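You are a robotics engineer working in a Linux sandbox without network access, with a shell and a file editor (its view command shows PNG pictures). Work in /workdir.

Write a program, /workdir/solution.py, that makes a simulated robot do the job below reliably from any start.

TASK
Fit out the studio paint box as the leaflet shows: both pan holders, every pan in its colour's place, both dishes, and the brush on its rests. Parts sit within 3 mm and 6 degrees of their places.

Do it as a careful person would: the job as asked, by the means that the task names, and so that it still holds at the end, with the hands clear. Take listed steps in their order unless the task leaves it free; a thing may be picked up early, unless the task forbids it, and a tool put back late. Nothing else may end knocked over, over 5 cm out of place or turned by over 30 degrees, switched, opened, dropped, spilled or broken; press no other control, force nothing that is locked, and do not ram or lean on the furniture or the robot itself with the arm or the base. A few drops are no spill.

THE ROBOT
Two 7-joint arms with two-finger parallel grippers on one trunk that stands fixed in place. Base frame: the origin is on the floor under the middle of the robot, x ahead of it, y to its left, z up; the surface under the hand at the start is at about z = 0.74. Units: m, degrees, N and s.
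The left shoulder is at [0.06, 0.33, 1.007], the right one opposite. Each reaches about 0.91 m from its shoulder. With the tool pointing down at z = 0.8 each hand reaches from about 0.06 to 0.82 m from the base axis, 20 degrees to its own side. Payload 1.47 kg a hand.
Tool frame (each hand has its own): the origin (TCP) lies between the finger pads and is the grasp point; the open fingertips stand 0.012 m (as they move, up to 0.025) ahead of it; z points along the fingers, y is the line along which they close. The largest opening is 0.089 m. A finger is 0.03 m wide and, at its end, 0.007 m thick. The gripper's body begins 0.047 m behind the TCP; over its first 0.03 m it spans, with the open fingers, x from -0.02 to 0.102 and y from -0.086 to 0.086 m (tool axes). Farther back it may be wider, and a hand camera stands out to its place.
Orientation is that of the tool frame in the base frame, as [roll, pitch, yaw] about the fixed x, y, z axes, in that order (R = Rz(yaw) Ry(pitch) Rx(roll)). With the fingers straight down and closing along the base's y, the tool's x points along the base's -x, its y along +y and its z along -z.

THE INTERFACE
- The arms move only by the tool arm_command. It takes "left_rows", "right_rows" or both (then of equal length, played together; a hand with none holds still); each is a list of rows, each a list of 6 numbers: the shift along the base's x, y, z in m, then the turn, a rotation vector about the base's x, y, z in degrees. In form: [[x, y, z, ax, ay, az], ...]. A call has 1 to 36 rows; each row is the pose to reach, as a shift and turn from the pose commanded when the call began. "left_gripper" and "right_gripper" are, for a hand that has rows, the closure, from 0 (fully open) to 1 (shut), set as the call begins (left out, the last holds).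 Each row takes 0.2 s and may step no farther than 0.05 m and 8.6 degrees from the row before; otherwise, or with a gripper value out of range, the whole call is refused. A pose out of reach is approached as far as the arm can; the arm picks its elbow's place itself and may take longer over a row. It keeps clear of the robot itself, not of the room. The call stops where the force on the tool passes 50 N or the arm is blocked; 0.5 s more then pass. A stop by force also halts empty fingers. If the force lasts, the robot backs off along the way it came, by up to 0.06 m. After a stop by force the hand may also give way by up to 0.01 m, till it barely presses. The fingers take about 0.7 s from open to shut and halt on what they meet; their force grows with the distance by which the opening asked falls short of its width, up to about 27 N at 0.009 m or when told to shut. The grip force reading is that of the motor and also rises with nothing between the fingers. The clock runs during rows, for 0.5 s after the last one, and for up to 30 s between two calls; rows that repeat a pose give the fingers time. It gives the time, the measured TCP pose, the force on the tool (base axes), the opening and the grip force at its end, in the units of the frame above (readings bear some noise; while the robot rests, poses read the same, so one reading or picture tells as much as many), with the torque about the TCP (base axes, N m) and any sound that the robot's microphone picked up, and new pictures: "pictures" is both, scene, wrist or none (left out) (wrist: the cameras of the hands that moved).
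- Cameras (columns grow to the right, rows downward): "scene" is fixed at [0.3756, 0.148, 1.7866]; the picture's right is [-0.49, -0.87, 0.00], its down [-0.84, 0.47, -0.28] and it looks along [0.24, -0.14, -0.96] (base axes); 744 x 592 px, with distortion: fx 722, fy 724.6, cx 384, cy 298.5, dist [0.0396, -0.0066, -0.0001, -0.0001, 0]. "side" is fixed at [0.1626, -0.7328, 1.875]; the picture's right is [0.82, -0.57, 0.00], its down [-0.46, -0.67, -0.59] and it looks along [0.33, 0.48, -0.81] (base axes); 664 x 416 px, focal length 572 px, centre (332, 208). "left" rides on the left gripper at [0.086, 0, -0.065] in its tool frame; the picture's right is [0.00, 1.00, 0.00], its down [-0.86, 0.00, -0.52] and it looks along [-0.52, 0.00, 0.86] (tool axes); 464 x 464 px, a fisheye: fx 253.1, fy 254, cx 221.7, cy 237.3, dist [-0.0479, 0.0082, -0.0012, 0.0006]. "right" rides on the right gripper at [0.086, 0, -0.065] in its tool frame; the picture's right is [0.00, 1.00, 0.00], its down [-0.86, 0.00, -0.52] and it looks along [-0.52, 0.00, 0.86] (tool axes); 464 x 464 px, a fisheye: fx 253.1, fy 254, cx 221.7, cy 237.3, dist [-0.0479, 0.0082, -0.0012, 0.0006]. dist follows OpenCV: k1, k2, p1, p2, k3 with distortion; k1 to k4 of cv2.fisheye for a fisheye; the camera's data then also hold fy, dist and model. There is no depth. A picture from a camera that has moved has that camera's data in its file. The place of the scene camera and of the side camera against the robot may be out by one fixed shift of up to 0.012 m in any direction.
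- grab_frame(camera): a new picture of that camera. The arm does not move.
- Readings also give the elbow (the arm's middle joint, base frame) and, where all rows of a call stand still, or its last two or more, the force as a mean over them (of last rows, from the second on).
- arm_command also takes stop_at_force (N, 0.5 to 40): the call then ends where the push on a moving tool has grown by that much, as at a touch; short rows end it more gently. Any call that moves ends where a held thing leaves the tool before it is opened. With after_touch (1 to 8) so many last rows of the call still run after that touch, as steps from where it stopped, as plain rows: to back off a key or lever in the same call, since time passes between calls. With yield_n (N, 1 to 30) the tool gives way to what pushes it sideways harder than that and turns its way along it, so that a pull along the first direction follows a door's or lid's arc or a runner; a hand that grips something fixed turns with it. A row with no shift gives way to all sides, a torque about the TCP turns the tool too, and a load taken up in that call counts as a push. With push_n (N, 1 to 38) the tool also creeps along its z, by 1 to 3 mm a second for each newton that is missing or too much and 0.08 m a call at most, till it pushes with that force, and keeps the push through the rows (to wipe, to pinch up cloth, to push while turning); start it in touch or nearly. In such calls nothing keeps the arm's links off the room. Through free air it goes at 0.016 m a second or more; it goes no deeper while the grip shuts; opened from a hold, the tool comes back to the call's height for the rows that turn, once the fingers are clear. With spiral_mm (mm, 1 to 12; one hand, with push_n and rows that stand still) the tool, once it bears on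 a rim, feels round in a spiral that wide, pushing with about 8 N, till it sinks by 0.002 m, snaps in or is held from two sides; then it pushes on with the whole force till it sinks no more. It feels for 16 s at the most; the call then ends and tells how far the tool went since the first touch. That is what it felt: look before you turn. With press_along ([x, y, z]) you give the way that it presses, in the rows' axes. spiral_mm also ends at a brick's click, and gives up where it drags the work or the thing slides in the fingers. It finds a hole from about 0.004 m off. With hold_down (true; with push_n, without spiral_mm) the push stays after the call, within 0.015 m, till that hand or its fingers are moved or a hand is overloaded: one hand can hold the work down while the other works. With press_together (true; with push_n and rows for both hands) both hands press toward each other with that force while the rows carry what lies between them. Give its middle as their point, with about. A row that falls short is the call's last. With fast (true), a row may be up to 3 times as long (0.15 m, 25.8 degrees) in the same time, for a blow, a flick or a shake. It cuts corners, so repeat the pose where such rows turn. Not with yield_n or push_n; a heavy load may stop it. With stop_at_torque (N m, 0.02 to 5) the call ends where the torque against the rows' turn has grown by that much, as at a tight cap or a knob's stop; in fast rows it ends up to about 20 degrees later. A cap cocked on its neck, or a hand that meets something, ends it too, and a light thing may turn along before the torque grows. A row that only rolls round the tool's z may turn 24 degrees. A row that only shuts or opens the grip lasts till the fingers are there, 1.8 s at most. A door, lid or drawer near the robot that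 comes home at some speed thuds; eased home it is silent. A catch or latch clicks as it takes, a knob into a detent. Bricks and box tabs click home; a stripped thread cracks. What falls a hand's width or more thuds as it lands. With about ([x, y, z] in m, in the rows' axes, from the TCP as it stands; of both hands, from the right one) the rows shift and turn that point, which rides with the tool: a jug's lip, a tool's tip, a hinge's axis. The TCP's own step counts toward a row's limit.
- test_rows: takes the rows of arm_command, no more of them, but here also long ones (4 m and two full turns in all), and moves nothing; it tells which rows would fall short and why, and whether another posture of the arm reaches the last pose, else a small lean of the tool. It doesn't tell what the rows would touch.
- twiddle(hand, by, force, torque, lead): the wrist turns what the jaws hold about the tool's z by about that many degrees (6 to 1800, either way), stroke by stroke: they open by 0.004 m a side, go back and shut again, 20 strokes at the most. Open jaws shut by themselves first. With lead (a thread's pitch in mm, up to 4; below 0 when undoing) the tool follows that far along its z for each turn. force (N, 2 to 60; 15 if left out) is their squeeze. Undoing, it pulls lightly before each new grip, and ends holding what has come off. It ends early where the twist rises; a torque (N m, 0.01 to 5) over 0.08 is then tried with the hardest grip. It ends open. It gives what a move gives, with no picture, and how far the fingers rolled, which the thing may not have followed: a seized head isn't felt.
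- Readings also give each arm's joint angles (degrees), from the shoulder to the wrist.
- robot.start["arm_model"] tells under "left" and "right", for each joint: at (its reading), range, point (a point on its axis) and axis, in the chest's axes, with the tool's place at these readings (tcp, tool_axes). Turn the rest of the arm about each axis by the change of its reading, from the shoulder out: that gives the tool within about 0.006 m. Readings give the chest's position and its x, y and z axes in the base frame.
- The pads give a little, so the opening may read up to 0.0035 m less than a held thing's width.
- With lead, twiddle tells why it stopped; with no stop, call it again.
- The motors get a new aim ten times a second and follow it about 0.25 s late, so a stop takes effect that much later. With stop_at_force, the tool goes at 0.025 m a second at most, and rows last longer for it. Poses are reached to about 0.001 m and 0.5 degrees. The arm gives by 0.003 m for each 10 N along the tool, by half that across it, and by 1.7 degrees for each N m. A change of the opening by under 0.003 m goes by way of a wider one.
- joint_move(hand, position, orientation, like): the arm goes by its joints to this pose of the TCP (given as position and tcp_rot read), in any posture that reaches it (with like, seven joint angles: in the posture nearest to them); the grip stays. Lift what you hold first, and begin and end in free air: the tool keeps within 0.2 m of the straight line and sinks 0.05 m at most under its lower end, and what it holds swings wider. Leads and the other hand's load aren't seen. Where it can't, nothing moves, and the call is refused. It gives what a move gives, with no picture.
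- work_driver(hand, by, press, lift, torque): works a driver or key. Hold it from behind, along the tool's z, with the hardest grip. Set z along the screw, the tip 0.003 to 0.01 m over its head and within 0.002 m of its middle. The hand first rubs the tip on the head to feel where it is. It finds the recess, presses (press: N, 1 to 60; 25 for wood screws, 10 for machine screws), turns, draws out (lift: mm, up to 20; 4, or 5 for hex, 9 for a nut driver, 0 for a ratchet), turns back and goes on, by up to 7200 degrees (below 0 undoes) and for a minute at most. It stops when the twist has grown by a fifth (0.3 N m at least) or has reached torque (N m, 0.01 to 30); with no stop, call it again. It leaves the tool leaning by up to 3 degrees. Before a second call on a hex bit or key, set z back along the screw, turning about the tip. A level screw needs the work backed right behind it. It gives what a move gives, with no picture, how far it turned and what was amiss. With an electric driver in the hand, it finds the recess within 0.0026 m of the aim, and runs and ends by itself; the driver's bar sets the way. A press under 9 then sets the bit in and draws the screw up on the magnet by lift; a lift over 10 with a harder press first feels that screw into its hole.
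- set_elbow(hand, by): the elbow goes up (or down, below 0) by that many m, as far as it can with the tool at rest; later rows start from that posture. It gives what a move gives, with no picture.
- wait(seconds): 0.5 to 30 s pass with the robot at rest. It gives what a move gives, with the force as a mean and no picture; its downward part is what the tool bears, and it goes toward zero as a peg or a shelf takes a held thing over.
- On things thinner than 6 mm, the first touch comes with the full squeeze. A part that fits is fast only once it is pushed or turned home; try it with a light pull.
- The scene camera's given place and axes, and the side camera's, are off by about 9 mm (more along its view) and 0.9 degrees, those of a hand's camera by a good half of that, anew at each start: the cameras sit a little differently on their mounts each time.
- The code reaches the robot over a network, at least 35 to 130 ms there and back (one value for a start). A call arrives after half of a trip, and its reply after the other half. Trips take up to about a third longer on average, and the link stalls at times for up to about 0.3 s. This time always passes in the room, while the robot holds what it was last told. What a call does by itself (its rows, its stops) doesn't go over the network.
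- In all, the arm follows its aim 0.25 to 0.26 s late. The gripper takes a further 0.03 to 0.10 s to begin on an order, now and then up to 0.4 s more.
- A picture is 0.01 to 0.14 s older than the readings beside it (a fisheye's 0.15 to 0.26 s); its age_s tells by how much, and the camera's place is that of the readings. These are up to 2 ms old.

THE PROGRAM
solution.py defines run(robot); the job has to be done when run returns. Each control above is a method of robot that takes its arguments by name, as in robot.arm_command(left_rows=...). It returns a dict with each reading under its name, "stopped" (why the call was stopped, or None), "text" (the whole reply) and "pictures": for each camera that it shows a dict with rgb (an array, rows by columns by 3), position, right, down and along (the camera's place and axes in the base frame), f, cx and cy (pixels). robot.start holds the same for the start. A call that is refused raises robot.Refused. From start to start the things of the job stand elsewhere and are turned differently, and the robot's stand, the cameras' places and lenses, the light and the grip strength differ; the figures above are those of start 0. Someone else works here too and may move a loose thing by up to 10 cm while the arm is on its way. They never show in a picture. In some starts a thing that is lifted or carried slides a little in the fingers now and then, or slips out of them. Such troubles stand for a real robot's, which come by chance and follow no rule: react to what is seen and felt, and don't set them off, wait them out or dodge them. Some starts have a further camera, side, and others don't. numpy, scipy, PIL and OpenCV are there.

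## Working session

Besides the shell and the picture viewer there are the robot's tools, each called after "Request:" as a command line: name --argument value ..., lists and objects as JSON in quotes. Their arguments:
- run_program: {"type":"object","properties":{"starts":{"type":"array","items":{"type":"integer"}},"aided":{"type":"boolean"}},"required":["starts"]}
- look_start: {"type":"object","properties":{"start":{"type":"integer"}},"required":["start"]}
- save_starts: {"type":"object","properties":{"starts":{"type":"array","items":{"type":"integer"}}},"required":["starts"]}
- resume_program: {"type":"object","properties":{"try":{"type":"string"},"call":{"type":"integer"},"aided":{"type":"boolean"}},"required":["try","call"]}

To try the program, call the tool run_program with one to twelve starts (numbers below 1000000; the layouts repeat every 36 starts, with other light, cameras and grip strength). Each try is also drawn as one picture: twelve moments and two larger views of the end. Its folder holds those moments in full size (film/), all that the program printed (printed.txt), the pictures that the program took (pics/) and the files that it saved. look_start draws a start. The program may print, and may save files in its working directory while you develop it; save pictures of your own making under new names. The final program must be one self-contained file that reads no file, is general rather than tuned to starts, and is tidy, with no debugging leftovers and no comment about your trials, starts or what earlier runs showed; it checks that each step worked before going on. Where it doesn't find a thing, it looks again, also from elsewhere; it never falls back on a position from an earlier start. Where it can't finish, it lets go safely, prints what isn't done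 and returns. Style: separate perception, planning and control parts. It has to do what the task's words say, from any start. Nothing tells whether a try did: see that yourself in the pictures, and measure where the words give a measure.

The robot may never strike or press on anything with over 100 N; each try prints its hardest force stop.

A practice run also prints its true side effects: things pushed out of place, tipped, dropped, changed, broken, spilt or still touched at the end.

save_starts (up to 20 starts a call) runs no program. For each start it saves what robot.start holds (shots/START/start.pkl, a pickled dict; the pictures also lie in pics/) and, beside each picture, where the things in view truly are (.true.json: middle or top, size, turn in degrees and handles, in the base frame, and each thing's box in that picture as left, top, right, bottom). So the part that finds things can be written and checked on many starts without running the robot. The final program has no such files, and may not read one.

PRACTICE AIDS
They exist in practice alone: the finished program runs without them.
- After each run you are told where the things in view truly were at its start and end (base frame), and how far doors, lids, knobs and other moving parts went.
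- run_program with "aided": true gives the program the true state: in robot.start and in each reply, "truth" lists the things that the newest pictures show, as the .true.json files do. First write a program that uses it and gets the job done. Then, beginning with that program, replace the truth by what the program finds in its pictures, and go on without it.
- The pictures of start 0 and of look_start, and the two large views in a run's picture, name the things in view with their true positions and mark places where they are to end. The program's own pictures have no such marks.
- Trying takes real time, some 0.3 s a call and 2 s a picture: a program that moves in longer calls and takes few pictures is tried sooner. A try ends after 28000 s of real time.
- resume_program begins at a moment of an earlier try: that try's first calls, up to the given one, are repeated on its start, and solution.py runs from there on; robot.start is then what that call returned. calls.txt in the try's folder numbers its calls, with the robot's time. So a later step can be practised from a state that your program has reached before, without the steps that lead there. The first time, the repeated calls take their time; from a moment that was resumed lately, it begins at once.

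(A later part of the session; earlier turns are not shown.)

```bash
cd /workdir && cat src/24_find.py src/26_pans.py
```

```text
# ----------------------------------------------------------------------------------------------
# Perception: the large things, found by their colours
# ----------------------------------------------------------------------------------------------

def balance_colours(camera, pictures):
    """Scale a camera's channels so that the table, which fills most of its pictures, reads 1."""
    values = np.concatenate([p.rgb[camera.mask(p.opening) > 0][::37] for p in pictures if p.camera is camera])
    lightness = values.sum(1, dtype=float)
    camera.balance = (1 / np.median(values[lightness > np.median(lightness)], 0)).astype(np.float32)


def mosaic(pictures, points, layer=lambda picture: picture.image, focus=4):
    """What the pictures show at these points, the near and steep views counting most."""
    points = points.astype(np.float32)
    total, weight = 0.0, 1e-9
    for picture in pictures:
        pixels, sight = picture.project(points), picture.eye.astype(np.float32) - points
        share = picture.shows(pixels) * (0.25 * sight[..., 2] / np.einsum("...i,...i", sight, sight)) ** focus
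        total = total + sample(layer(picture), pixels) * share[..., None]
        weight = weight + share
    return total / weight[..., None]


def hue_mask(colours, red, blue):
    """Where the ratios of red and of blue to green lie within these bounds."""
    green = colours[..., 1] + 1e-3
    r, b = colours[..., 0] / green, colours[..., 2] / green
    return ((red[0] < r) & (r < red[1]) & (blue[0] < b) & (b < blue[1]) & (green > 0.05)).astype(np.float32)


HUES = {"box": ((1.1, 1.6), (0.72, 1.05)), "mat": ((0.6, 0.94), (1.02, 1.2)), "holder": ((0.9, 1.05), (1.13, 1.5)),
        "brush": ((1.1, 1.6), (0.0, 0.65)), "table": ((0.93, 1.07), (0.92, 1.07)), "print": ((1.25, 2.0), (0.7, 1.1)),
        "strip": ((1.05, 1.4), (0.55, 0.92))}
WORK_AREA = np.array([[0.24, -0.68], [1.0, 0.68]])


class Chart:
    """A grid over the table, for pictures from straight above; rows run along x."""

    def __init__(self, cell):
        self.cell = cell
        self.xy = np.stack(np.meshgrid(*(np.arange(*ends, cell) for ends in WORK_AREA.T), indexing="ij"), -1)

    def points(self, z):
        return np.concatenate([self.xy, np.full(self.xy.shape[:2] + (1,), z)], -1)

    def footprint(self, solids):
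        mask = np.zeros(self.xy.shape[:2], np.uint8)
        for corners in solids.corners():
            cells = np.round((corners[:, :2] - self.xy[0, 0]) / self.cell)[:, ::-1].astype(np.int32)
            cv2.fillConvexPoly(mask, cv2.convexHull(cells), 1)
        return mask

    def best_rectangle(self, mask, size, border):
        """The place and yaw where a rectangle holds most of the mask, with least of it just outside."""
        reach = int((np.hypot(*size[:2]) / 2 + border) / self.cell)
        x, y = np.mgrid[-reach:reach + 1, -reach:reach + 1] * self.cell
        best = -np.inf, None, None
        for yaw in np.arange(0, 180, 4.0):
            c, s = np.cos(np.radians(yaw)), np.sin(np.radians(yaw))
            outside = np.maximum(np.abs(c * x + s * y) - size[0] / 2, np.abs(c * y - s * x) - size[1] / 2)
            inner, outer = outside < 0, (outside >= 0) & (outside < border)
            response = cv2.filter2D(mask, -1, inner / inner.sum() - outer / outer.sum(), borderType=cv2.BORDER_CONSTANT)
            if response.max() > best[0]:
                best = response.max(), self.xy.reshape(-1, 2)[response.argmax()], yaw
        return best


def find_box(pictures, table):
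    chart = Chart(4 * MM)
    top = table + BOX.size[2]
    wood = hue_mask(mosaic(pictures, chart.points(top)), *HUES["box"])
    cover, place, yaw = chart.best_rectangle(wood, BOX.size, 16 * MM)
    if cover < 0.25:
        return None
    frames = level(*place, top, yaw + np.array([0, 180]))
    score = EdgeScore(best_pictures(pictures, origin(frames[0]), 8), width=2.5)
    frames, scores = score.climb(BOX.edges, frames, 4 * MM, 2, SLIDING)
    return Thing(BOX, frames[0], scores[0])


def calibrate(cameras, pictures, box):
    """Fit the cameras' mounts and the box's pose together, trying the box either way round."""
    views = [p for camera in cameras
             for p in best_pictures([p for p in pictures if p.camera is camera], box.position, 9)]
    outline = Edges.outline(rectangle(*BOX.size[:2] / MM), 0)
    frame, _ = fit(outline, box.frame, views, LEVEL, (16, 12, 8, 5, 3), cameras=cameras)
    frames = frame @ spin(2, np.array([0, 180]))
    frame = frames[EdgeScore(views, width=1.8)(BOX.edges, frames).argmax()]
    box.frame, box.quality = fit(BOX.edges, frame, views, LEVEL, (3, 2, 1.5, 1.5), cameras=cameras)


def find_mats(pictures, table):
    chart = Chart(4 * MM)
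    top = table + MAT.size[2]
    colours = mosaic(pictures, chart.points(top))
    mask = np.maximum(hue_mask(colours, *HUES["mat"]), hue_mask(colours, *HUES["holder"]))
    mats = []
    while True:
        cover, place, yaw = chart.best_rectangle(mask, MAT.size, 16 * MM)
        if cover < 0.5:
            return mats
        guess = level(*place, top - MAT.size[2] / 2, yaw)
        views = best_pictures(pictures, origin(guess), 8)
        frames, _ = EdgeScore(views, width=2.5).climb(MAT.edges, guess[None], 5 * MM, 2, SLIDING, count=100)
        mats.append(Thing(MAT, *fit(MAT.edges, frames[0], views, SLIDING)))
        mask[chart.footprint(mats[-1].solids) > 0] = 0


def find_leaflet(pictures, table):
    """Slide the board's plane away from the robot until its two large brown panels appear on it."""
    cell = 6 * MM
    depths, sideways, heights = np.arange(0.6, 1.0, cell), np.arange(-0.5, 0.5, cell), np.arange(0, 0.13, cell)
    boards = level(depths, 0, table, -90)
    u, v = np.meshgrid(sideways, heights)
    points = transform(boards @ LEAFLET_SLOPE, np.c_[u.ravel(), v.ravel(), 0 * u.ravel()])
    brown = mosaic(pictures, points, lambda p: hue_mask(p.image, *HUES["print"])[..., None].repeat(2, 2), focus=2)
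    u, v = np.meshgrid(np.arange(-35, 36) * cell / MM, heights / MM)
    panels = sum((x0 < u) & (u < x1) & (y0 < v) & (v < y1) for x0, x1, y0, y1 in LEAFLET_PANELS).astype(np.float32)
    fits = np.array([cv2.matchTemplate(layer, panels - panels.mean(), cv2.TM_CCORR)[0]
                     for layer in brown[..., 0].reshape(len(depths), len(heights), -1).astype(np.float32)])
    i, j = np.unravel_index(fits.argmax(), fits.shape)
    frame = boards[i] @ pose([sideways[j + 35], 0, 0])
    views = best_pictures(pictures, origin(frame @ LEAFLET_SLOPE @ pose([0.05, 0.06, 0])), 6)
    frames, _ = EdgeScore(views, width=3).climb(LEAFLET.edges, frame[None], 6 * MM, 2, SLIDING, count=150)
    leaflet = Thing(LEAFLET, *fit(LEAFLET.edges, frames[0], views, SLIDING, (5, 3, 2)))
    return leaflet if leaflet.quality > 0.3 else None


def read_leaflet(pictures, leaflet):
    """The colour that the leaflet's view from above shows in each pocket, for each size of pan."""
    paints = {}
    for row in ROWS:
        pockets = np.c_[pocket_places(row.count), np.full(row.count, row.y)]
        spots = np.c_[LEAFLET_PLAN_MIDDLE + LEAFLET_PLAN_SCALE * pockets, np.zeros(row.count)] * MM
        spots = transform(leaflet.frame @ LEAFLET_SLOPE, spots)
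        paints[row.pan] = np.array([colour_at(spot, best_pictures(pictures, spot, 3)) for spot in spots]) / LEAFLET_SHADE
    return paints


def colour_at(point, views):
    """The colour there; the darker readings count most, since glare only lightens."""
    patch = np.stack(grid([-1, 0, 1], [-1, 0, 1]), -1)
    readings = [sample(p.image, p.project(point[None]) + patch).mean(0) for p in views]
    return np.quantile(readings or [[0, 0, 0]], 0.35, axis=0)


def find_long_things(shapes, hue, pictures, table, known):
    """One thing for each of these shapes: long patches of their colour, each matched in every way it can lie."""
    chart = Chart(3 * MM)
    hidden = chart.footprint(known) > 0
    masks = {z: hue_mask(mosaic(pictures, chart.points(z)), *HUES[hue]) * ~hidden
             for z in table + np.array([12, 25]) * MM}
    found, missing, smallest = [], list(shapes), shapes[-1]
    for _ in range(len(shapes) + 2):
        cover, place, yaw, z = max(((*chart.best_rectangle(mask, smallest.size, 12 * MM), z)
                                    for z, mask in masks.items()), key=lambda patch: patch[0])
        if cover < 0.2 or not missing:
            break
        guess, views = level(*place, table, yaw), best_pictures(pictures, np.r_[place, z], 5)
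        thing = max((match_long_thing(shape, guess, views) for shape in set(missing)), key=lambda t: t.quality)
        if thing.quality > 0.4:
            found.append(thing)
            missing.remove(thing.shape)
        for mask in masks.values():
            mask[chart.footprint(smallest.solids.at(guess).grown(8 * MM)) > 0] = 0
    return found


def match_long_thing(shape, guess, views):
    """A holder, strip or brush as it lies, at any height over a level guess on the table."""
    if shape is BRUSH:
        turns = spin(2, np.tile([0, 180], 3)) @ spin(1, np.repeat([0, 9, -9], 2))
    else:
        turns = pose(turn=[(0, 0, 0)] + [(0, 5, 0), (0, -5, 0), (20, 0, 0), (-20, 0, 0), (40, 0, 0), (-40, 0, 0)]
                     * (shape in HOLDERS))
    shifts = pose(np.stack(grid(np.arange(-12, 13, 4), np.arange(-9, 10, 3), np.arange(5, 34, 3.5)), 1) * MM)
    rough, fine = EdgeScore(views, width=2.2), EdgeScore(views)
    frames = np.concatenate([rough.best(shape.edges, guess @ shifts @ turn, 6 if lean_of(turn) < 1 else 2)
                             for turn in turns])
    frames, _ = rough.climb(shape.edges, frames, 2 * MM, 1.5, rounds=3, count=25)
    frames, _ = fine.climb(shape.edges, frames[:8], 1 * MM, 0.8, rounds=3, count=25)
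    return level_or_leaning(shape, frames[0], views)


def level_or_leaning(shape, frame, views):
    """Fit a shape from this guess; it counts as level unless leaning fits clearly better."""
    leaning, _ = fit(shape.edges, frame, views, FREE)
    leaning = shape.edges.facing(leaning, origin(leaning) + UP)
    flat, _ = fit(shape.edges, level(*origin(leaning), yaw_of(leaning)), views, LEVEL)
    scores = EdgeScore(views)(shape.edges, np.array([flat, leaning]))
    return Thing(shape, leaning, scores[1]) if scores[1] > scores[0] + 0.04 else Thing(shape, flat, scores[0])


def find_clutter(pictures, table, known):
    """Whatever else covers a wide patch of the table, or is no table at all, as low and high blocks."""
    chart = Chart(6 * MM)
    colours = mosaic(pictures, chart.points(table + 5 * MM))
    other = (hue_mask(colours, *HUES["table"]) == 0) & (chart.footprint(known.grown(8 * MM)) == 0)
    other = cv2.morphologyEx(other.astype(np.uint8), cv2.MORPH_CLOSE, np.ones((2, 2)))
    other &= cv2.dilate(cv2.morphologyEx(other, cv2.MORPH_OPEN, np.ones((7, 7))), np.ones((7, 7)))
    spans = []
    for mask, height in ((other, 12), (cv2.erode(other, np.ones((5, 5))), 45)):
        for x, row in zip(chart.xy[::2, 0, 0] / MM, mask[::2]):
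            ends = (np.flatnonzero(np.diff(np.r_[0, row, 0])) - 0.5) * chart.cell + chart.xy[0, 0, 1]
            spans += [(x - 6, x + 6, y0, y1, 0, height) for y0, y1 in ends.reshape(-1, 2) / MM]
    return Solids.spanning(*spans).at(level(0, 0, table))


# ----------------------------------------------------------------------------------------------
# Perception: pans and dishes, found where a small patch of even colour has a closed border
# ----------------------------------------------------------------------------------------------

def even_patches(picture, floors, cover):
    """Where such patches lie if they are a pan's height over the ground, and their areas (mm2)."""
    image = cv2.GaussianBlur(picture.image, (0, 0), 0.8)
    slope = np.sqrt(sum(cv2.Sobel(image, -1, *way) ** 2 for way in ((1, 0), (0, 1))).mean(2)) / 8 / (image.mean(2) + 0.4)
    patches = []
    for limit in (0.015, 0.035):
        even = (slope < limit) | (picture.camera.mask(picture.opening) == 0)
        _, _, stats, middles = cv2.connectedComponentsWithStats(even.astype(np.uint8), connectivity=4)
        compact = (stats[:, 4] >= 8) & (stats[:, 4] > 0.3 * stats[:, 2] * stats[:, 3])
        patches.append(np.c_[middles, stats[:, 4]][compact])
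    patches = np.concatenate(patches)
    rays = rotate(picture.frame, picture.camera.rays(patches[:, :2]))
    rays, counts = rays[rays[:, 2] < -0.45], patches[rays[:, 2] < -0.45, 2]
    points = np.tile(origin(floors.frames[0]), (len(rays), 1))
    for _ in range(3):
        ranges = (floors.top(points) + 11 * MM - picture.eye[2]) / rays[:, 2]
        points = picture.eye + rays * ranges[:, None]
    areas = counts * (ranges / picture.camera.focal[0] / MM) ** 2 / -rays[:, 2]
    within = np.all((WORK_AREA[0] < points[:, :2]) & (points[:, :2] < WORK_AREA[1]), axis=1)
    return np.c_[points, areas][within & (ranges < 0.42) & ~cover.hide(picture.eye, points)]


def agreed_spots(patches, areas, radius, least):
    """Where at least so many pictures have a patch whose area lies within these bounds, the surest first."""
    kept = [p[(areas[0] < p[:, 3]) & (p[:, 3] < areas[1]), :3] for p in patches]
    points, sources = np.concatenate(kept), np.repeat(np.arange(len(kept)), [len(k) for k in kept])
    together = np.linalg.norm(points[:, None, :2] - points[:, :2], axis=2) < radius
    votes = np.array([len(set(sources[row])) for row in together], int)
    spots = []
    for index in np.argsort(-votes)[:np.sum(votes >= least)]:
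        spot = points[together[index]].mean(0)
        if all(np.linalg.norm((spot - other)[:2]) > 1.25 * radius for other in spots):
            spots.append(spot)
    return spots


def match_dish(spot, pictures, floors):
    views = best_pictures(pictures, spot, 5)
    x, y, lift = grid(np.arange(-10, 11, 2.5) * MM, np.arange(-10, 11, 2.5) * MM, np.arange(4, 20, 3) * MM)
    frames = level(spot[0] + x, spot[1] + y, floors.top(spot) + lift)
    rough, fine = EdgeScore(views, 2.0), EdgeScore(views)
    frames, _ = rough.climb(DISH.edges, rough.best(DISH.edges, frames, 5), 1.2 * MM, 7, rounds=3, count=30)
    frames, _ = fine.climb(DISH.edges, frames, 0.7 * MM, 4, rounds=4, count=30)
    return level_or_leaning(DISH, frames[0], views)


LEANS = pose(turn=[(25, 0, 0), (-25, 0, 0), (0, 35, 0), (0, -35, 0)])
TIPPINGS = np.stack(grid([0, 14, -14], [0, 14, -14], [0]), 1)


def depth_below(shape, frame):
    """How far a shape's body reaches below its origin at this pose."""
    return np.abs(frame[..., 2, :3]) @ shape.size / 2


def levelled(frame):
    """The same pose, but lying flat on a face if it very nearly does."""
    axis = frame[:3, np.abs(frame[2, :3]).argmax()]
    turn = turn_between(axis * np.sign(axis[2]), UP)
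    return nudge(frame, turn=turn) if np.linalg.norm(turn) < 7 else frame


def match_pan(spot, pictures, floors, kit, solids, guess=None):
    """The pan that the pictures show best near a spot: level on any face, or leaning where the ground is uneven.

    Over the `kit` it may also lie in a hollow, or on what is already there. With a `guess` the pictures are
    close ones, which also tell a pan that has stopped halfway in tipping over.
    """
    shifts = (np.arange(-9, 10, 3) if guess else np.arange(-6, 7, 3)) * MM
    x, y, yaw = grid(shifts, shifts, np.arange(0, 180, 15))
    around = np.c_[x, y, 0 * x]
    solids, floor, in_kit = solids.near(spot, 0.15), floors.top(spot + around), kit.top(spot)[0]
    levels = [(floor, 0)] + [(in_kit, 0.15 * (in_kit > floor.max() + MM))] * int(np.isfinite(in_kit))
    tops = np.array([bed.top(spot + 3 * around[::12]) for bed in (floors, solids)])
    lowest, uneven = tops.min(1).mean(), np.ptp(tops) > 2 * MM
    middle = np.r_[spot[:2], floor.max() + 10 * MM]
    views = best_pictures(pictures, middle, 5, solids)
    rough, fine = PanScore(views[:3], middle, 1.5 * MM), PanScore(views, middle)
    found = [Thing(HALF_PAN, pose(spot), 0.0)]

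    def search(shape, frames, moves, rounds, doubt):
        frames = frames[solids.near(spot, 40 * MM).distances(origin(frames)).min(0, initial=1) > 4 * MM]
        if len(frames):
            frames, _ = rough.climb(shape, rough.best(shape, frames, 4), 1.4 * MM, 6, moves, rounds, 6 * rounds)
            frames, scores = fine.climb(shape, frames[:2], 0.7 * MM, 3, moves, rounds, 8 * rounds)
            sunk = max(-solids.clearance(shape.solids, frames[0]) - 2.5 * MM, 0)
            found.append(Thing(shape, levelled(frames[0]), scores[0] - doubt - 0.15 * sunk / MM))

    for shape in PANS:
        for lie, (z, doubt) in itertools.product(pose(turn=LIES[:3]), levels):
            search(shape, level(spot[0] + x, spot[1] + y, z + depth_below(shape, lie), yaw) @ lie, SLIDING, 3, doubt)
        if uneven:
            search(shape, np.concatenate([level(spot[0] + x, spot[1] + y, lowest + depth_below(shape, lean), yaw) @ lean
                                          for lean in LEANS]), FREE, 5, 0.12)
    for seed in (guess, max(found, key=lambda pan: pan.quality)) if guess else ():
        for frames in np.array_split(nudge(seed.frame, turn=TIPPINGS), 3):
            search(seed.shape, frames, FREE, 6, 0 if np.isfinite(in_kit) else 0.12)
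    pan = read_paint(max(found, key=lambda pan: pan.quality), pictures, solids)
    if guess and 1 < lean_of(pan.frame) < 60:
        by_paint, share = fit(pan.shape.edges, pan.frame, views, FREE, (2.5, 1.5), solids)
        pan.frame = levelled(by_paint) if share > 0.6 else pan.frame
    return pan


def read_paint(pan, pictures, solids):
    """Tell a pan's painted face from its white base, by colour or by a lighter rim; the pan is turned over to suit.

    Of a pan on edge only the lowest rim tells, whose inner wall catches the light.
    """
    on_edge = abs(lean_of(pan.frame) - 90) < 30
    along, side = grid([-0.5, 0, 0.5], [-1, 1])
    border = np.r_[np.c_[along, side], np.c_[side, along]]
    rings = np.array([np.c_[border * (pan.shape.size[:2] / 2 - inset), np.full(len(border), pan.shape.size[2] / 2)]
                      for inset in np.array([5.5, 3.2, 2.6, 2] if on_edge else [4, 2, 1.3, 0.65, 0]) * MM])

    def look(frame):
        normal, points = frame[:3, 2], transform(frame, rings)
        spot = points[0].mean(0) + 3 * MM * (UP - normal * normal[2])
        views = best_pictures([p for p in pictures if unit(p.eye - spot) @ normal > 0.3], spot, 5, solids)
        if not views:
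            return 0.08, frame, None
        tint = colour_at(spot, views)
        points = points[:, np.argsort(points[-1, :, 2])[:3]] if on_edge else points
        light = np.array([sample(p.image, p.project(points)).mean(2) for p in views]) + 0.02
        lighter = np.median(np.quantile(light[:, 1:].max(1) / light[:, 0], 0.35, axis=1))
        note("paint", saturation(tint), lighter)
        return saturation(tint) + max(lighter - 1, 0), frame, tint

    _, pan.frame, pan.tint = max(look(pan.frame), look(pan.frame @ spin(1, 180)), key=lambda side: side[0])
    return pan


def tint_distance(a, b):
    """Between every colour of a (rows) and of b (columns): mostly by hue, a little by lightness."""
    a, b = (np.c_[c / (c.sum(1, keepdims=True) + 0.01), 0.15 * np.log(c.mean(1) + 0.05)] for c in (a, b))
    return np.linalg.norm(a[:, None] - b, axis=2)
```

```bash
cd /workdir && cat src/28_scene.py
```

```text
# ----------------------------------------------------------------------------------------------
# Perception: the scene as a whole
# ----------------------------------------------------------------------------------------------

def refit(thing, pictures, moves, cover, contents=()):
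    """A thing's pose in these pictures, if it is within a few mm of where it was, and how well they show it.

    The edges of its `contents` stand in for those that they hide.
    """
    if not pictures:
        return thing.frame, 0.0
    if thing.shape not in PANS:
        edges = Edges.join(thing.shape.edges, *[c.shape.edges.at(inverse(thing.frame) @ c.frame) for c in contents])
        return fit(edges, thing.frame, pictures, moves, (5, 3, 2), cover)
    rough, fine = (PanScore(pictures, thing.position, slack, bool(thing.seat)) for slack in (1 * MM, 0.3 * MM))
    frames, _ = rough.climb(thing.shape, thing.frame[None], 1 * MM, 3, moves, rounds=3, count=60)
    frames, scores = fine.climb(thing.shape, frames, 0.5 * MM, 2, moves, rounds=4, count=60)
    by_paint, share = fit(thing.shape.edges, frames[0], pictures, moves, (2.5, 1.5), cover)
    return by_paint if share > 0.45 and lean_of(thing.frame) < 60 else frames[0], scores[0]


def stands_proud(thing, quality, pictures, cover):
    """Whether the pictures show a part clearly better with an edge on the rim of its hollow than lying in it."""
    leans = [(0, 0, 0), (9, 0, 0), (-9, 0, 0), (0, 12, 0), (0, -12, 0)]
    guesses = above(thing.frame, 2 * MM) @ pose(turn=leans if thing.shape in PANS else leans[:1])
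    frame, rating = max((refit(replace(thing, frame=guess), pictures, FREE, cover) for guess in guesses),
                        key=lambda match: match[1])
    body = thing.shape.solids[0]
    rise = (body.at(frame).corners() - body.at(thing.frame).corners())[..., 2].max()
    note("proud", thing.shape.name, rise / MM, rating - quality, inverse(thing.frame) @ frame)
    return rise > 3.3 * MM and rating > quality + 0.11


def ground(table):
    return Solids.spanning((-500, 2000, -2000, 2000, -40, 0)).at(level(0, 0, table))


def solids_of(things):
    return Solids.join([thing.solids for thing in things])


class Scene:
    """What is on the table and where, and which part is meant for which place."""

    SEEN, SURE = 0.3, 0.55

    def __init__(self, box, leaflet, paints):
        self.box, self.leaflet, self.paints = box, leaflet, paints
        self.table = box.position[2] - BOX.size[2]
        self.mats, self.stands, self.parts, self.clutter = [], [], [], Solids()
        self.misses = []

    def _bearers(self):
        return [self.box] + self.mats + [part for part in self.fitted() if part.shape in HOLDERS]

    def _things(self):
        return [self.box, self.leaflet] + self.mats + self.stands + self.parts

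    def floors(self):
        """The surfaces on which a part may lie flat."""
        return Solids.join([ground(self.table)] + [thing.solids[0] for thing in self._bearers()])

    def obstacles(self, without=None):
        """Everything that stands on those surfaces."""
        bearers = self._bearers()
        return Solids.join([self.clutter] + [thing.solids[1:] if thing in bearers else thing.solids
                                             for thing in self._things() if thing is not without])

    def _kit(self):
        """The box with what sits in it, the surfaces that have hollows being as low as those."""
        bearers = self._bearers()
        return Solids.join([Solids.join([thing.solids[0].at(pose(-HOLLOW * UP)), thing.solids[1:]])
                            if thing in bearers else thing.solids for thing in [self.box] + self.fitted()])

    def _surroundings(self):
        """What a loose pan may rest against, other than its like."""
        things = [self.leaflet] + self.mats + self.stands + [part for part in self.loose() if part.shape not in PANS]
        return Solids.join([ground(self.table), self._kit(), solids_of(things)])

    def cover(self, without=None):
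        """What may hide a thing from a camera."""
        return solids_of([self.leaflet] + [part for part in self.parts if part is not without])

    def seated(self, place):
        return next((part for part in self.parts if part.seat is place), None)

    def fitted(self):
        """The parts that sit in their places, the holders first."""
        return sorted((part for part in self.parts if part.seat), key=lambda part: part.seat.step)

    def loose(self):
        return [part for part in self.parts if not part.seat]

    def empty_places(self):
        return [place for place in PLACES if not self.seated(place)]

    def base_of(self, place):
        """The thing that takes the part for this place."""
        return place.within and self.seated(place.within) or self.box

    def target(self, place):
        base = self.base_of(place)
        return base.frame @ (place.frame if base is self.box else inverse(place.within.frame) @ place.frame)

    def lies_at(self, part, place):
        return np.linalg.norm(part.position - origin(self.target(place))) < 8 * MM

    def doubtful(self, part):
        """Whether a part needs a closer look before it is gripped."""
        plain = part.shape in PANS and part.upright and part.quality > self.SURE and not self._missed(part)
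        plain = plain and not np.isfinite(self.box.solids.top(part.position)[0])
        return not (part.inspected or plain)

    def _missed(self, part):
        return any(np.linalg.norm(part.position - miss) < 4 * MM for miss in self.misses)

    def _misfit(self, part, place):
        """Below 0 if this part may be the one for this place."""
        misfit = 0.2 - part.quality + 0.05 * np.linalg.norm(part.position - origin(self.target(place)))
        if part.shape not in PANS:
            return misfit
        apart = 0.1 if part.tint is None else tint_distance(part.tint[None], self.paints[part.shape])[0, place.pocket]
        if lean_of(part.frame) > 60:
            apart = 0.4 * min(apart, 0.25)
        return misfit + 3 * apart if apart < 0.14 else 1.0

    def choice(self):
        """The loose part that is meant for each empty place."""
        places, parts = self.empty_places(), self.loose()
        misfits = np.array([[self._misfit(part, place) if part.shape is place.shape else 1.0 for part in parts]
                            for place in places]).reshape(len(places), len(parts))
        pairs = zip(*linear_sum_assignment(np.minimum(misfits, 0)))
        return {places[i]: parts[j] for i, j in pairs if misfits[i, j] < 0}

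    def blockers(self, place, part):
        """The other loose parts that lie on or right beside a place."""
        return [other for other in self.loose() if other is not part
                and other.solids.clearance(place.shape.solids, self.target(place)) < 10 * MM]

    def neighbours(self, part):
        """The other loose parts that may keep the hand from a part."""
        return [other for other in self.loose()
                if other is not part and other.solids.distances(part.position).min() < 60 * MM]

    def _shift(self, thing, frame):
        """Give a thing a new pose; the box and what sits in it move as one."""
        kit, motion = [self.box] + self.fitted(), frame @ inverse(thing.frame)
        for moved in kit if thing in kit else [thing]:
            moved.frame = motion @ moved.frame

    def track(self, thing, picture, hidden=Solids()):
        """Bring a thing's place up to date from one close picture; false if it isn't there."""
        pans = [part for part in self.fitted() if thing.seat and part.seat.within is thing.seat]
        frame, quality = refit(thing, [picture], SLIDING, Solids.join([self.cover(thing), hidden]), pans)
        note("track", thing, frame, quality)
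        if quality < self.SEEN or np.linalg.norm(origin(frame) - thing.position) > 5 * MM:
            return False
        if thing.shape is BRUSH:  # One view along the brush tells little of where its ends are.
            frame = frame @ pose([-(inverse(thing.frame) @ frame)[0, 3], 0, 0])
        self._shift(thing, frame)
        return True

    def sight(self, part, picture):
        """Track a part before it is gripped. If it was missed here before and then found again, it is only hidden."""
        if self.track(part, picture) or self._missed(part):
            return True
        self.misses.append(part.position)
        return False

    def confirm(self, part, place, pictures, closely=False):
        """Whether these pictures show the part sitting in this place; it is marked accordingly.

        Only close pictures from several sides tell whether it is all the way down.
        """
        target, cover = self.target(place), self.cover(part)
        top = pose([0, 0, part.shape.size[2] / 2])
        views = best_pictures(pictures, origin(target @ top), 5)
        frame, quality = refit(Thing(part.shape, target, seat=place), views, SLIDING, cover)
        offset, tint = inverse(target) @ frame, part.tint
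        sits = (quality > self.SEEN and np.linalg.norm(origin(offset)) < 2.3 * MM
                and abs(wrap(yaw_of(offset), part.shape.period)) < 6)
        if sits and part.shape in PANS:
            tint = colour_at(origin(frame @ top), views)
            sits = tint_distance(tint[None], self.paints[part.shape])[0, place.pocket] < 0.16
            note("tint", place.name, tint_distance(tint[None], self.paints[part.shape])[0].round(2))
        if sits and closely and len(views) > 1:
            sits = not stands_proud(Thing(part.shape, frame, seat=place), quality, views, cover)
        note("confirm", place.name, sits, len(views), offset, quality)
        if sits:
            part.seat, part.frame, part.tint = place, frame, tint
        else:
            part.unseat()
        return sits

    def check_kit(self, pictures, closely=False):
        """Find the box again, and confirm all that sat in it; closely, also that no two colours are mixed up."""
        self._follow_box(pictures)
        for part in self.fitted():
            self.confirm(part, part.seat, pictures, closely)
        for shape in PANS if closely else ():
            pans = [part for part in self.fitted() if part.shape is shape]
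            tints = np.reshape([pan.tint for pan in pans], (-1, 3))
            apart = tint_distance(tints, self.paints[shape][[pan.seat.pocket for pan in pans]])
            rows, columns = linear_sum_assignment(apart)
            if np.trace(apart) > apart[rows, columns].sum() + 0.06:
                for row in rows[rows != columns]:
                    pans[row].unseat()

    def match_again(self, part, pictures):
        """Put what close pictures show of a part in its stead."""
        self.parts.remove(part)
        floors = self.floors()
        if part.shape in PANS:
            found = match_pan(part.position, pictures, floors, self._kit(), self._surroundings(), part)
        elif part.shape is DISH:
            found = match_dish(part.position, pictures, floors)
        else:
            found = match_long_thing(part.shape, level(*part.position[:2], self.table, yaw_of(part.frame)), pictures)
        note("again", part, found)
        if found.quality > self.SEEN:
            self.parts.append(replace(found, inspected=True))

    def update(self, pictures, thorough=False):
        """Find everything anew in an overview; a thorough search also tries what only one picture hints at."""
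        self.parts = self.fitted()
        self.check_kit(pictures)
        unsure, self.parts = self.loose(), self.fitted()
        self.mats = find_mats(pictures, self.table)
        self._find_long_parts(pictures)
        self._find_small_parts(pictures, 1 if thorough else 2)
        chosen = list(self.choice().values())
        self.parts = [part for part in self.parts if part.seat or part in chosen or part.quality > 0.47]
        self.parts += [part for part in unsure if solids_of(self.loose()).distances(part.position).min(initial=1) > 0]
        self.clutter = find_clutter(pictures, self.table, solids_of(self._things()))

    def _follow_box(self, pictures):
        """Find the box again; what sits in it goes with it."""
        frame, quality = refit(self.box, best_pictures(pictures, self.box.position, 8), SLIDING, self.cover())
        note("box", self.box, frame, quality)
        if quality < 0.5 and (box := find_box(pictures, self.table)):
            views = best_pictures(pictures, box.position, 8)
            for guess in box.frame @ spin(2, np.array([0, 180])):
                cover = solids_of(self.fitted()).at(guess @ inverse(self.box.frame))
                frame, quality = max((frame, quality), fit(BOX.edges, guess, views, SLIDING, (8, 5, 3, 2), cover),
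                                     key=lambda match: match[1])
        self._shift(self.box, frame)

    def _find_long_parts(self, pictures):
        """The holders and the brush, and the stands on which they were laid out."""
        known = solids_of([self.leaflet] + self.parts)
        for shapes, hue in ((HOLDERS, "holder"), ((BRUSH,), "brush")):
            missing = [shape for shape in shapes if all(part.shape is not shape for part in self.parts)]
            self.parts += find_long_things(missing, hue, pictures, self.table, known) if missing else []
        cradles = [Thing(CRADLE, part.frame @ pose([0, 0, -11 * MM])) for part in self.loose()
                   if part.shape is BRUSH and part.position[2] - self.floors().top(part.position)[0] > 8 * MM]
        self.stands = cradles or [stand for stand in self.stands if stand.shape is CRADLE]
        if not any(part.shape in HOLDERS for part in self.loose()):
            known = solids_of([self.leaflet, self.box] + self.parts + self.stands)
            self.stands += find_long_things([STRIP, STRIP], "strip", pictures, self.table, known)

    def _find_small_parts(self, pictures, votes):
        floors = self.floors()
        cover = solids_of([self.leaflet] + self.parts)
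        patches = [even_patches(picture, floors, cover) for picture in pictures]
        missing = sum(place.shape is DISH for place in self.empty_places())
        if missing:
            dishes = [match_dish(spot, pictures, floors) for spot in agreed_spots(patches, (500, 2600), 16 * MM, 1)]
            self.parts += apart_from_each_other([dish for dish in dishes if dish.quality > 0.42])[:missing]
        spots = agreed_spots(patches, (25, 560), 9 * MM, votes)
        taken = solids_of(self.fitted() + [part for part in self.loose() if part.shape is DISH])
        for on_parts in (False, True):
            if any(place.shape in PANS and place not in self.choice() for place in self.empty_places()):
                self._find_pans([spot for spot in spots if np.isfinite(taken.top(spot)[0]) == on_parts], pictures)

    def _find_pans(self, spots, pictures):
        floors, kit, solids, pans = self.floors(), self._kit(), self._surroundings(), []
        for spot in spots:
            if not np.isfinite(solids_of([pan for pan in pans if pan.quality > 0.5]).top(spot)[0]):
                pans.append(match_pan(spot, pictures, floors, kit, solids))
        self.parts += apart_from_each_other([pan for pan in pans if pan.quality > self.SEEN])


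def apart_from_each_other(things):
    """The best matches first, without those that lie inside a better one."""
    kept = []
    for thing in sorted(things, key=lambda thing: -thing.quality):
        if solids_of(kept).distances(thing.position).min(initial=1) > 4 * MM:
            kept.append(thing)
    return kept
```

```bash
cd /workdir && cat src/30_reach.py src/32_grips.py src/34_plan.py
```

```text
# ----------------------------------------------------------------------------------------------
# Planning: what the arms can reach
# ----------------------------------------------------------------------------------------------

def tool_pose(position, yaw, tilt=0.0):
    """Fingers down; yaw 0 has the camera on the robot's side, and a tilt over 0 raises it."""
    return pose(position) @ spin(2, yaw) @ spin(1, 180.0 + np.asarray(tilt))


class Reach:
    """One arm with its elbow up: which tool poses suit it, and how it turns between them."""

    STRETCH_MARGIN = 10 * MM
    NEAREST_WRIST = 0.2
    LEAST_BEND = 14.0
    MOST_TWIST = 138.0
    TRUNK_MARGIN = 0.19
    MOST_CROSSING = 0.28

    def __init__(self, model, chest):
        points, axes = np.array(model["point"]) + chest, np.array(model["axis"])
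        along = np.array(model["tool_axes"])[2]
        self.shoulder, self.outward = points[1], np.sign(points[1, 1])
        self.upper = np.linalg.norm(points[3] - points[1])
        self.fore = np.linalg.norm(points[5] - points[3])
        self.skew = np.arccos(abs(unit(points[5] - points[3]) @ axes[4]))
        to_tool = model["tcp"] + chest - points[5]
        self.length = to_tool @ along
        self.offset = np.linalg.norm(to_tool - self.length * along)
        self.signs = np.sign(axes[0][2]), -np.sign(axes[6] @ along)

    def bearing(self, position):
        d = position - self.shoulder
        return np.degrees(np.arctan2(d[..., 1], d[..., 0]))

    def posture(self, tools):
        """The wrist's place and distance from the shoulder, its bend, and the last joint's twist."""
        along = tools[..., :3, 2]
        back = origin(tools) - self.length * along
        forearm = unit((origin(tools) - self.shoulder) * [1, 1, 0]) + UP * 0.5
        for _ in range(5):
            outward = unit(forearm - along * dot(forearm, along)[..., None])
            wrist = back - self.offset * outward
            d = wrist - self.shoulder
            span = np.linalg.norm(d, axis=-1)
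            cosine = (span ** 2 + self.fore ** 2 - self.upper ** 2) / (2 * span * self.fore)
            slope = np.arcsin(d[..., 2] / span) - np.arccos(np.clip(cosine, -1, 1)) - self.skew
            forearm = unit(d * [1, 1, 0]) * np.cos(slope)[..., None] + UP * np.sin(slope)[..., None]
        bend = np.degrees(np.arccos(np.clip(dot(forearm, along), -1, 1)))
        upward = unit(d * [1, 1, 0]) * -np.sin(slope)[..., None] + UP * np.cos(slope)[..., None]
        bend = np.where(dot(along, upward) < 0, bend, -bend)
        x = tools[..., :3, 0]
        twist = np.degrees(np.arctan2(dot(np.cross(x, outward), along), dot(x, outward)))
        return wrist, span, bend, twist

    def slack(self, tools):
        """How far poses keep from each of the arm's limits; 1 is ample."""
        wrist, span, bend, twist = self.posture(tools)
        return np.stack([(self.upper + self.fore - self.STRETCH_MARGIN - span) / 0.015,
                         (span - self.NEAREST_WRIST) / 0.04,
                         (bend - self.LEAST_BEND) / 12,
                         (self.MOST_TWIST - np.abs(twist)) / 30,
                         (wrist[..., 2] - tools[..., 2, 3] - 0.07) / 0.04,
                         (tools[..., 0, 3] - self.TRUNK_MARGIN) / 0.04,
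                         (tools[..., 1, 3] * self.outward + self.MOST_CROSSING) / 0.05])

    def strain(self, tools):
        """0 for an easy pose, about 1 near a limit, and infinite where the margin to one is used up."""
        slack = self.slack(tools)
        strain = np.sum(np.maximum(1 - slack, 0) ** 2 + 8 * np.maximum(-slack, 0), 0)
        return np.where(slack.min(0) < -0.4, np.inf, strain)

    def _coordinates(self, tool):
        tilt = turn_between(-UP, tool[:3, 2])
        yaw = yaw_of(pose(turn=-tilt) @ tool)
        return np.r_[origin(tool), tilt, wrap(yaw - self.bearing(origin(tool)))]

    def between(self, start, goal):
        """Closely spaced poses on a straight line, turning the way that the last joint allows."""
        a, b = self._coordinates(start), self._coordinates(goal)
        count = 2 + int(max(np.linalg.norm(b[:3] - a[:3]) / 0.008, np.abs(b[3:] - a[3:]).max() / 3))
        c = np.linspace(a, b, count)
        yaw = c[:, 6] + self.bearing(c[:, :3]) + 180
        return nudge(tool_pose(c[:, :3], yaw), turn=c[:, 3:6])

    def joints_like(self, tool):
        """Rough joint angles of the elbow-up posture at a pose."""
        _, _, bend, twist = self.posture(tool)
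        return [float(v) for v in (self.signs[0] * self.bearing(origin(tool)), 0, 0, 110, 0, bend,
                                   self.signs[1] * twist)]


# ----------------------------------------------------------------------------------------------
# Planning: grips
# ----------------------------------------------------------------------------------------------

@dataclass
class Handling:
    """How a shape may be held (mm and degrees).

    The fingers close along its y axis turned by one of `jaws`, and lean about that line by one of
    `pitches`. Their tips pass its middle by one of `depths`, one of `offsets` aside. `area` is the
    contact that makes a firm hold, of which a grip needs the share `least`. A `skew` is a turn away
    from square that the pads undo in closing.
    """
    jaws: tuple
    pitches: Sequence
    offsets: Sequence
    depths: tuple
    area: float
    least: float = 0.35
    skews: tuple = ()
    rolls: tuple = (0,)


PAN_HANDLING = Handling((0, 90), range(0, 360, 6), range(-12, 13, 3), (-6, -4.5, -3, -1.5, 0, 1.5, 3), 80,
                        skews=tuple(skew for a in (12, -12, 24, -24, 36, -36) for skew in ((0, 0, a), (a * 0.7, 0, 0))))
HOLDER_HANDLING = Handling((0,), range(1), range(-24, 25, 8), (-0.7, 0, 1, 2.5, 4), 140, least=0.6,
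                           skews=tuple((roll, 0, 0) for roll in (4, -4, 8, -8, 12, -12)))
HANDLING = {FULL_PAN: PAN_HANDLING, HALF_PAN: PAN_HANDLING, FULL_HOLDER: HOLDER_HANDLING, HALF_HOLDER: HOLDER_HANDLING,
            DISH: Handling((0,), range(-30, 31, 10), range(1), (-5, -2, 1), 330),
            BRUSH: Handling((0, 180), range(-20, 21, 10), (0, 2, -2, 8, -8, 16, -16, 24, -24), (1, 2.5, 4, 6), 270,
                            rolls=(0, 10, -10, 20, -20, 30, -30, 40, -40))}


def symmetries(shape):
    """The turns that leave a shape as it was."""
    yaw, roll = grid(np.arange(0, 360, max(shape.period, 15)), HANDLING[shape].rolls)
    return spin(2, yaw) @ spin(0, roll)


@dataclass(eq=False)
class Grips:
    """Grips of one width: the tool's poses in the shape's frame as it shuts and as it holds, and their costs."""
    width: float
    opening: float
    square: bool
    picks: np.ndarray
    holds: np.ndarray
    costs: np.ndarray

    @property
    def release(self):
        """The opening that lets go; it clears a holder, on whose edges the fingers could otherwise close."""
        return self.width + 14 * MM


@functools.cache
def grips_for(shape):
    """All sets of grips for a shape, the better ones first."""
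    way, sets = HANDLING[shape], []
    pitch, offset, depth = grid(way.pitches, way.offsets, way.depths)
    lean, tip = spin(1, 180.0 + pitch), pose(np.c_[offset, 0 * offset, depth] * MM)
    for jaw in way.jaws:
        length, width, height = np.abs(spin(2, jaw)[:3, :3]) @ shape.size
        u, w = grid((np.arange(40) - 19.5) / 40 * length, (np.arange(20) - 9.5) / 20 * height)
        face = transform(inverse(lean @ tip), np.c_[u, 0 * u, w])
        beside, tool = np.abs(face[..., 0]) < PAD_HALF_WIDTH, lean @ tip @ pose([0, 0, -tip_reach(width)])
        for skew in ((0, 0, 0),) + way.skews:
            covered = beside & (face[..., 2] < -np.radians(abs(skew[0])) * width / 2)
            firmness = covered.mean(1) * length * height / MM ** 2 / way.area
            lever = np.abs(covered @ u) / np.maximum(covered.sum(1), 1)
            costs = (0.1 + 3 * np.maximum(1 - firmness, 0) ** 2 + (lever / (12 * MM)) ** 2 + (offset / 30) ** 2
                     + depth / 100 + any(skew) * (1 + np.abs(skew) @ [0.12, 0, 0.07]))
            span, firm = np.abs(pose(turn=skew)[1, :3]) @ [length, width, height], firmness > way.least
            picks, holds = spin(2, jaw) @ pose(turn=skew) @ tool[firm], spin(2, jaw) @ tool[firm]
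            sets += [Grips(width, span + spare, not any(skew), picks, holds, costs[firm] + extra)
                     for spare, extra in ((14 * MM, 0), (6 * MM, 0.6)) if firm.any()]
    return sorted(sets, key=lambda grips: grips.costs.min())


def squared(held, hold):
    """A part's pose in the tool frame once the pads have lined it up as in `hold`, and centred it."""
    across = held[:3, :3] @ hold[:3, 1]
    return nudge(held, [0, -held[1, 3], 0], turn_between(across, np.array([0.0, 1.0, 0.0])))


# ----------------------------------------------------------------------------------------------
# Planning: transfers, routes and viewpoints
# ----------------------------------------------------------------------------------------------

def padded_hand(opening, widest=None):
    return Solids.join([finger_solids(opening, widest), HAND_BODY.grown(4 * MM), HAND_CAMERA.grown(4 * MM)])


@dataclass
class Transfer:
    """One pick and place. `pick` and `hold` are tool poses in the part's frame.

    `goal` is the part's pose when it is let go: in the frame of `place`, or of the base if there is none.
    """
    side: str
    part: Thing
    grips: Grips
    pick: np.ndarray
    hold: np.ndarray
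    goal: np.ndarray
    cost: float
    place: Place = None

    def holds(self, opening):
        """Whether shut fingers that stand this far apart have the part between them."""
        if self.grips.square:
            return -3.5 * MM < opening - self.grips.width < 2.5 * MM
        return min(self.part.shape.size[:2]) - 3.5 * MM < opening < self.grips.opening


class Planner:
    """Plans for both arms among these obstacles and floors; the first floor is the table."""

    MOST_LEAN = 52.0

    def __init__(self, reaches, floors, obstacles=Solids()):
        self.reaches, self.floors = reaches, floors
        self.table = floors.corners()[0, :, 2].max()
        self.obstacles = Solids.join([floors.at(pose(-3 * MM * UP)), obstacles])

    def _crowding(self, hand, tools):
        """The cost of how close the hand comes to things on its way straight down to these poses."""
        gap = self.obstacles.clearance(hand, above(tools[:, None], np.array([0, 15 * MM, HOVER])), 3.5 * MM).min(1)
        blocked = (gap < 0.2 * MM) | (self.floors.clearance(hand, tools, 1 * MM) < 0.7 * MM)
        return np.where(blocked, np.inf, ((3.5 * MM - gap) / (3 * MM)) ** 2)

    def _easiest(self, side, frames, costs, grips, hand):
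        """For each grip, which of these poses of the part suits the arm best, and its cost."""
        reach, tools = self.reaches[side], frames[:, None] @ grips
        lean = 180 - lean_of(tools)
        lowest = (tools[..., 2, :3] @ hand.corners().reshape(-1, 3).T).min(-1) + tools[..., 2, 3]
        crossing = np.maximum(-tools[..., 1, 3] * reach.outward, 0)
        total = costs[:, None] + (lean / 35) ** 2 + (crossing / 0.25) ** 2
        able = (lean < self.MOST_LEAN) & (lowest > self.table + 0.7 * MM)
        total[~able] = np.inf
        total[able] += np.maximum(reach.strain(tools[able]), reach.strain(above(tools[able])))
        rows, columns = np.argsort(total, 0)[:4], np.arange(len(grips))
        total, tools = total[rows, columns], tools[rows, columns]
        able = np.isfinite(total)
        if able.any():
            total[able] += self._crowding(hand, tools[able])
        return rows[total.argmin(0), columns], total.min(0)

    def _transfer(self, part, goals, goal_costs, sets):
        """The cheapest way to bring a part to one of these poses, or None."""
        turns, best = symmetries(part.shape), None
        starts = part.frame @ turns
        for grips, side in itertools.product(sets, SIDES):
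            lean = (180 - lean_of(starts[:, None] @ grips.picks)).min(0)
            least = np.where(lean < self.MOST_LEAN, grips.costs + (lean / 35) ** 2, np.inf)
            order = np.argsort(least)[:np.isfinite(least).sum()]
            for batch in np.array_split(order, len(order) // 40 + 1):
                if not len(batch) or best and least[batch[0]] > best.cost - 0.05:
                    break
                start, costs = self._easiest(side, starts, np.zeros(len(starts)), grips.picks[batch],
                                             padded_hand(grips.width, grips.opening))
                costs += grips.costs[batch]
                keep = costs < (best.cost if best else np.inf)
                batch, start, costs = batch[keep], start[keep], costs[keep]
                if not len(batch):
                    continue
                goal, more = self._easiest(side, goals, goal_costs, grips.holds[batch],
                                           padded_hand(grips.width, grips.release))
                n = np.argmin(costs + more)
                if costs[n] + more[n] < (best.cost if best else np.inf):
                    turn = turns[start[n]]
                    best = Transfer(side, part, grips, turn @ grips.picks[batch[n]], turn @ grips.holds[batch[n]],
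                                    goals[goal[n]] @ inverse(turn), costs[n] + more[n])
        return best

    def to_place(self, part, place, target):
        """Straight into its place: only for a part that lies level and can be gripped squarely."""
        if not part.upright:
            return None
        short = (1.2 if part.shape in HOLDERS else 0.2) * MM
        goals = above(target @ symmetries(part.shape), short)
        move = self._transfer(part, goals, np.zeros(len(goals)), [g for g in grips_for(part.shape) if g.square])
        return move and replace(move, goal=inverse(target) @ above(move.goal, -short), place=place)

    def _free_spots(self, shape, yaw):
        """Level poses on the open table that both arms reach easily, a few for each quarter turn, and their costs."""
        x, y = grid(np.arange(0.31, 0.66, 0.03), np.arange(-0.36, 0.37, 0.03))
        things = self.obstacles[1:]
        spots, costs = [], []
        for quarter in range(4):
            frames = level(x, y, self.table, yaw + 90 * quarter)
            gap = things.clearance(shape.solids, above(frames, shape.size[2] / 2), 60 * MM)
            cost = ((60 * MM - gap) / (30 * MM)) ** 2 + ((x - 0.4) / 0.3) ** 2 + (y / 0.25) ** 2 + 0.2 * (quarter % 2)
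            best = [n for n in np.argsort(cost)[:2] if gap[n] > 15 * MM]
            spots.append(frames[best])
            costs.append(cost[best])
        costs = np.concatenate(costs)
        return np.concatenate(spots), costs - costs.min(initial=np.inf)

    def aside(self, part, yaw):
        """Onto the open table, right way up if that can be done, else on any side from which it can be righted."""
        spots, spot_costs = self._free_spots(part.shape, yaw)
        pan = part.shape in PANS
        for lies, most in ((LIES[:1], 30), (LIES[1:5], 12), (LIES[5:], 30))[:3 if pan else 1]:
            angles = most * np.array([0.5, -0.5, 1, -1])
            leans = [(0, 0, 0)] + [lean for a in angles for lean in ((a, 0, 0), (0, a, 0)) if pan]
            spot, lie, lean, drop = grid(range(len(spots)), range(len(lies)), range(len(leans)), [1.2, 3, 5.5])
            turns = pose(turn=np.array(leans)[lean]) @ pose(turn=np.array(lies)[lie])
            goals = above(spots[spot] @ turns, depth_below(part.shape, turns) + drop * MM)
            costs = spot_costs[spot] + (np.abs(leans).sum(1)[lean] / 35) ** 2 + ((drop - 1.2) / 5) ** 2
            move = len(goals) and self._transfer(part, goals, costs, grips_for(part.shape))
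            if move:
                return move
        return None

    def resting_spot(self, move, yaw):
        """Where on the open table a held part can be set down as it is, or None."""
        shape, grips = move.part.shape, move.grips
        spots, costs = self._free_spots(shape, yaw)
        if not len(spots):
            return None
        goals = above(spots, shape.size[2] / 2 + 1.2 * MM)
        best, cost = self._easiest(move.side, goals, costs, move.hold[None], padded_hand(grips.width, grips.release))
        return goals[best[0]] if np.isfinite(cost[0]) else None

    def route(self, side, start, goal, load):
        """A path on which the arm stays within its limits and `load`, in the tool frame, stays clear."""
        reach = self.reaches[side]
        room = min(15 * MM, self.obstacles.clearance(load, np.array([start, goal])).min() - 1 * MM)
        slack = min(-0.3, reach.slack(np.array([start, goal])).min() - 0.1)

        def drawn_in(tool, lift, back):
            return nudge(tool, (lift * UP + back * unit((reach.shoulder - origin(tool)) * [1, 1, 0])) * MM)

        detours = [[]] + [[drawn_in(start, *way), drawn_in(goal, *way)]
                          for way in ((30, 0), (50, 30), (80, 80), (120, 0), (140, 140))]
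        front = np.array([0.48, 0.4 * reach.shoulder[1], self.table + 0.2])
        detours += [[stops[0], tool_pose(front, 180 + reach.bearing(front)), stops[1]] for stops in detours[1:]]
        for stops in detours:
            stops = [start] + stops + [goal]
            path = np.concatenate([reach.between(a, b) for a, b in zip(stops, stops[1:])])
            if reach.slack(path).min() > slack and self.obstacles.clearance(load, path).min() >= room:
                return path
        return None

    def viewpoint(self, side, mount, target, azimuth, slant, distance):
        """The tool pose from which a hand's camera sees a target most nearly as wished, and its cost.

        The camera is to be at this distance, `slant` degrees from straight above toward `azimuth`.
        """
        reach = self.reaches[side]
        eye = target + (spin(2, azimuth) @ spin(1, slant))[:3, 2] * distance
        turn, tilt, back = grid(np.arange(-180, 180, 15), np.arange(-24, 37, 5), [0, 0.03, 0.06, 0.1])
        eyes = eye + back[:, None] * unit((reach.shoulder - eye) * [1, 1, 0])
        tools = tool_pose(eyes, 180 + azimuth + turn, tilt) @ pose(-origin(mount))
        sight = (tools @ mount)[:, :3, :3] @ [0, -0.26, 0.966]
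        aside = np.linalg.norm(turn_between(sight, unit(target - eyes)), axis=1)
        costs = reach.strain(tools) + (aside / 16) ** 2 + np.abs(turn) / 100 + (back / 0.045) ** 2
        best = np.argsort(np.where(aside < 28, costs, np.inf))[:150]
        clear = (self.obstacles.clearance(padded_hand(OPENINGS[-2]), tools[best]) > 15 * MM) & (aside[best] < 28)
        n = best[clear.argmax()]
        return tools[n], costs[n] if clear.any() else np.inf
```

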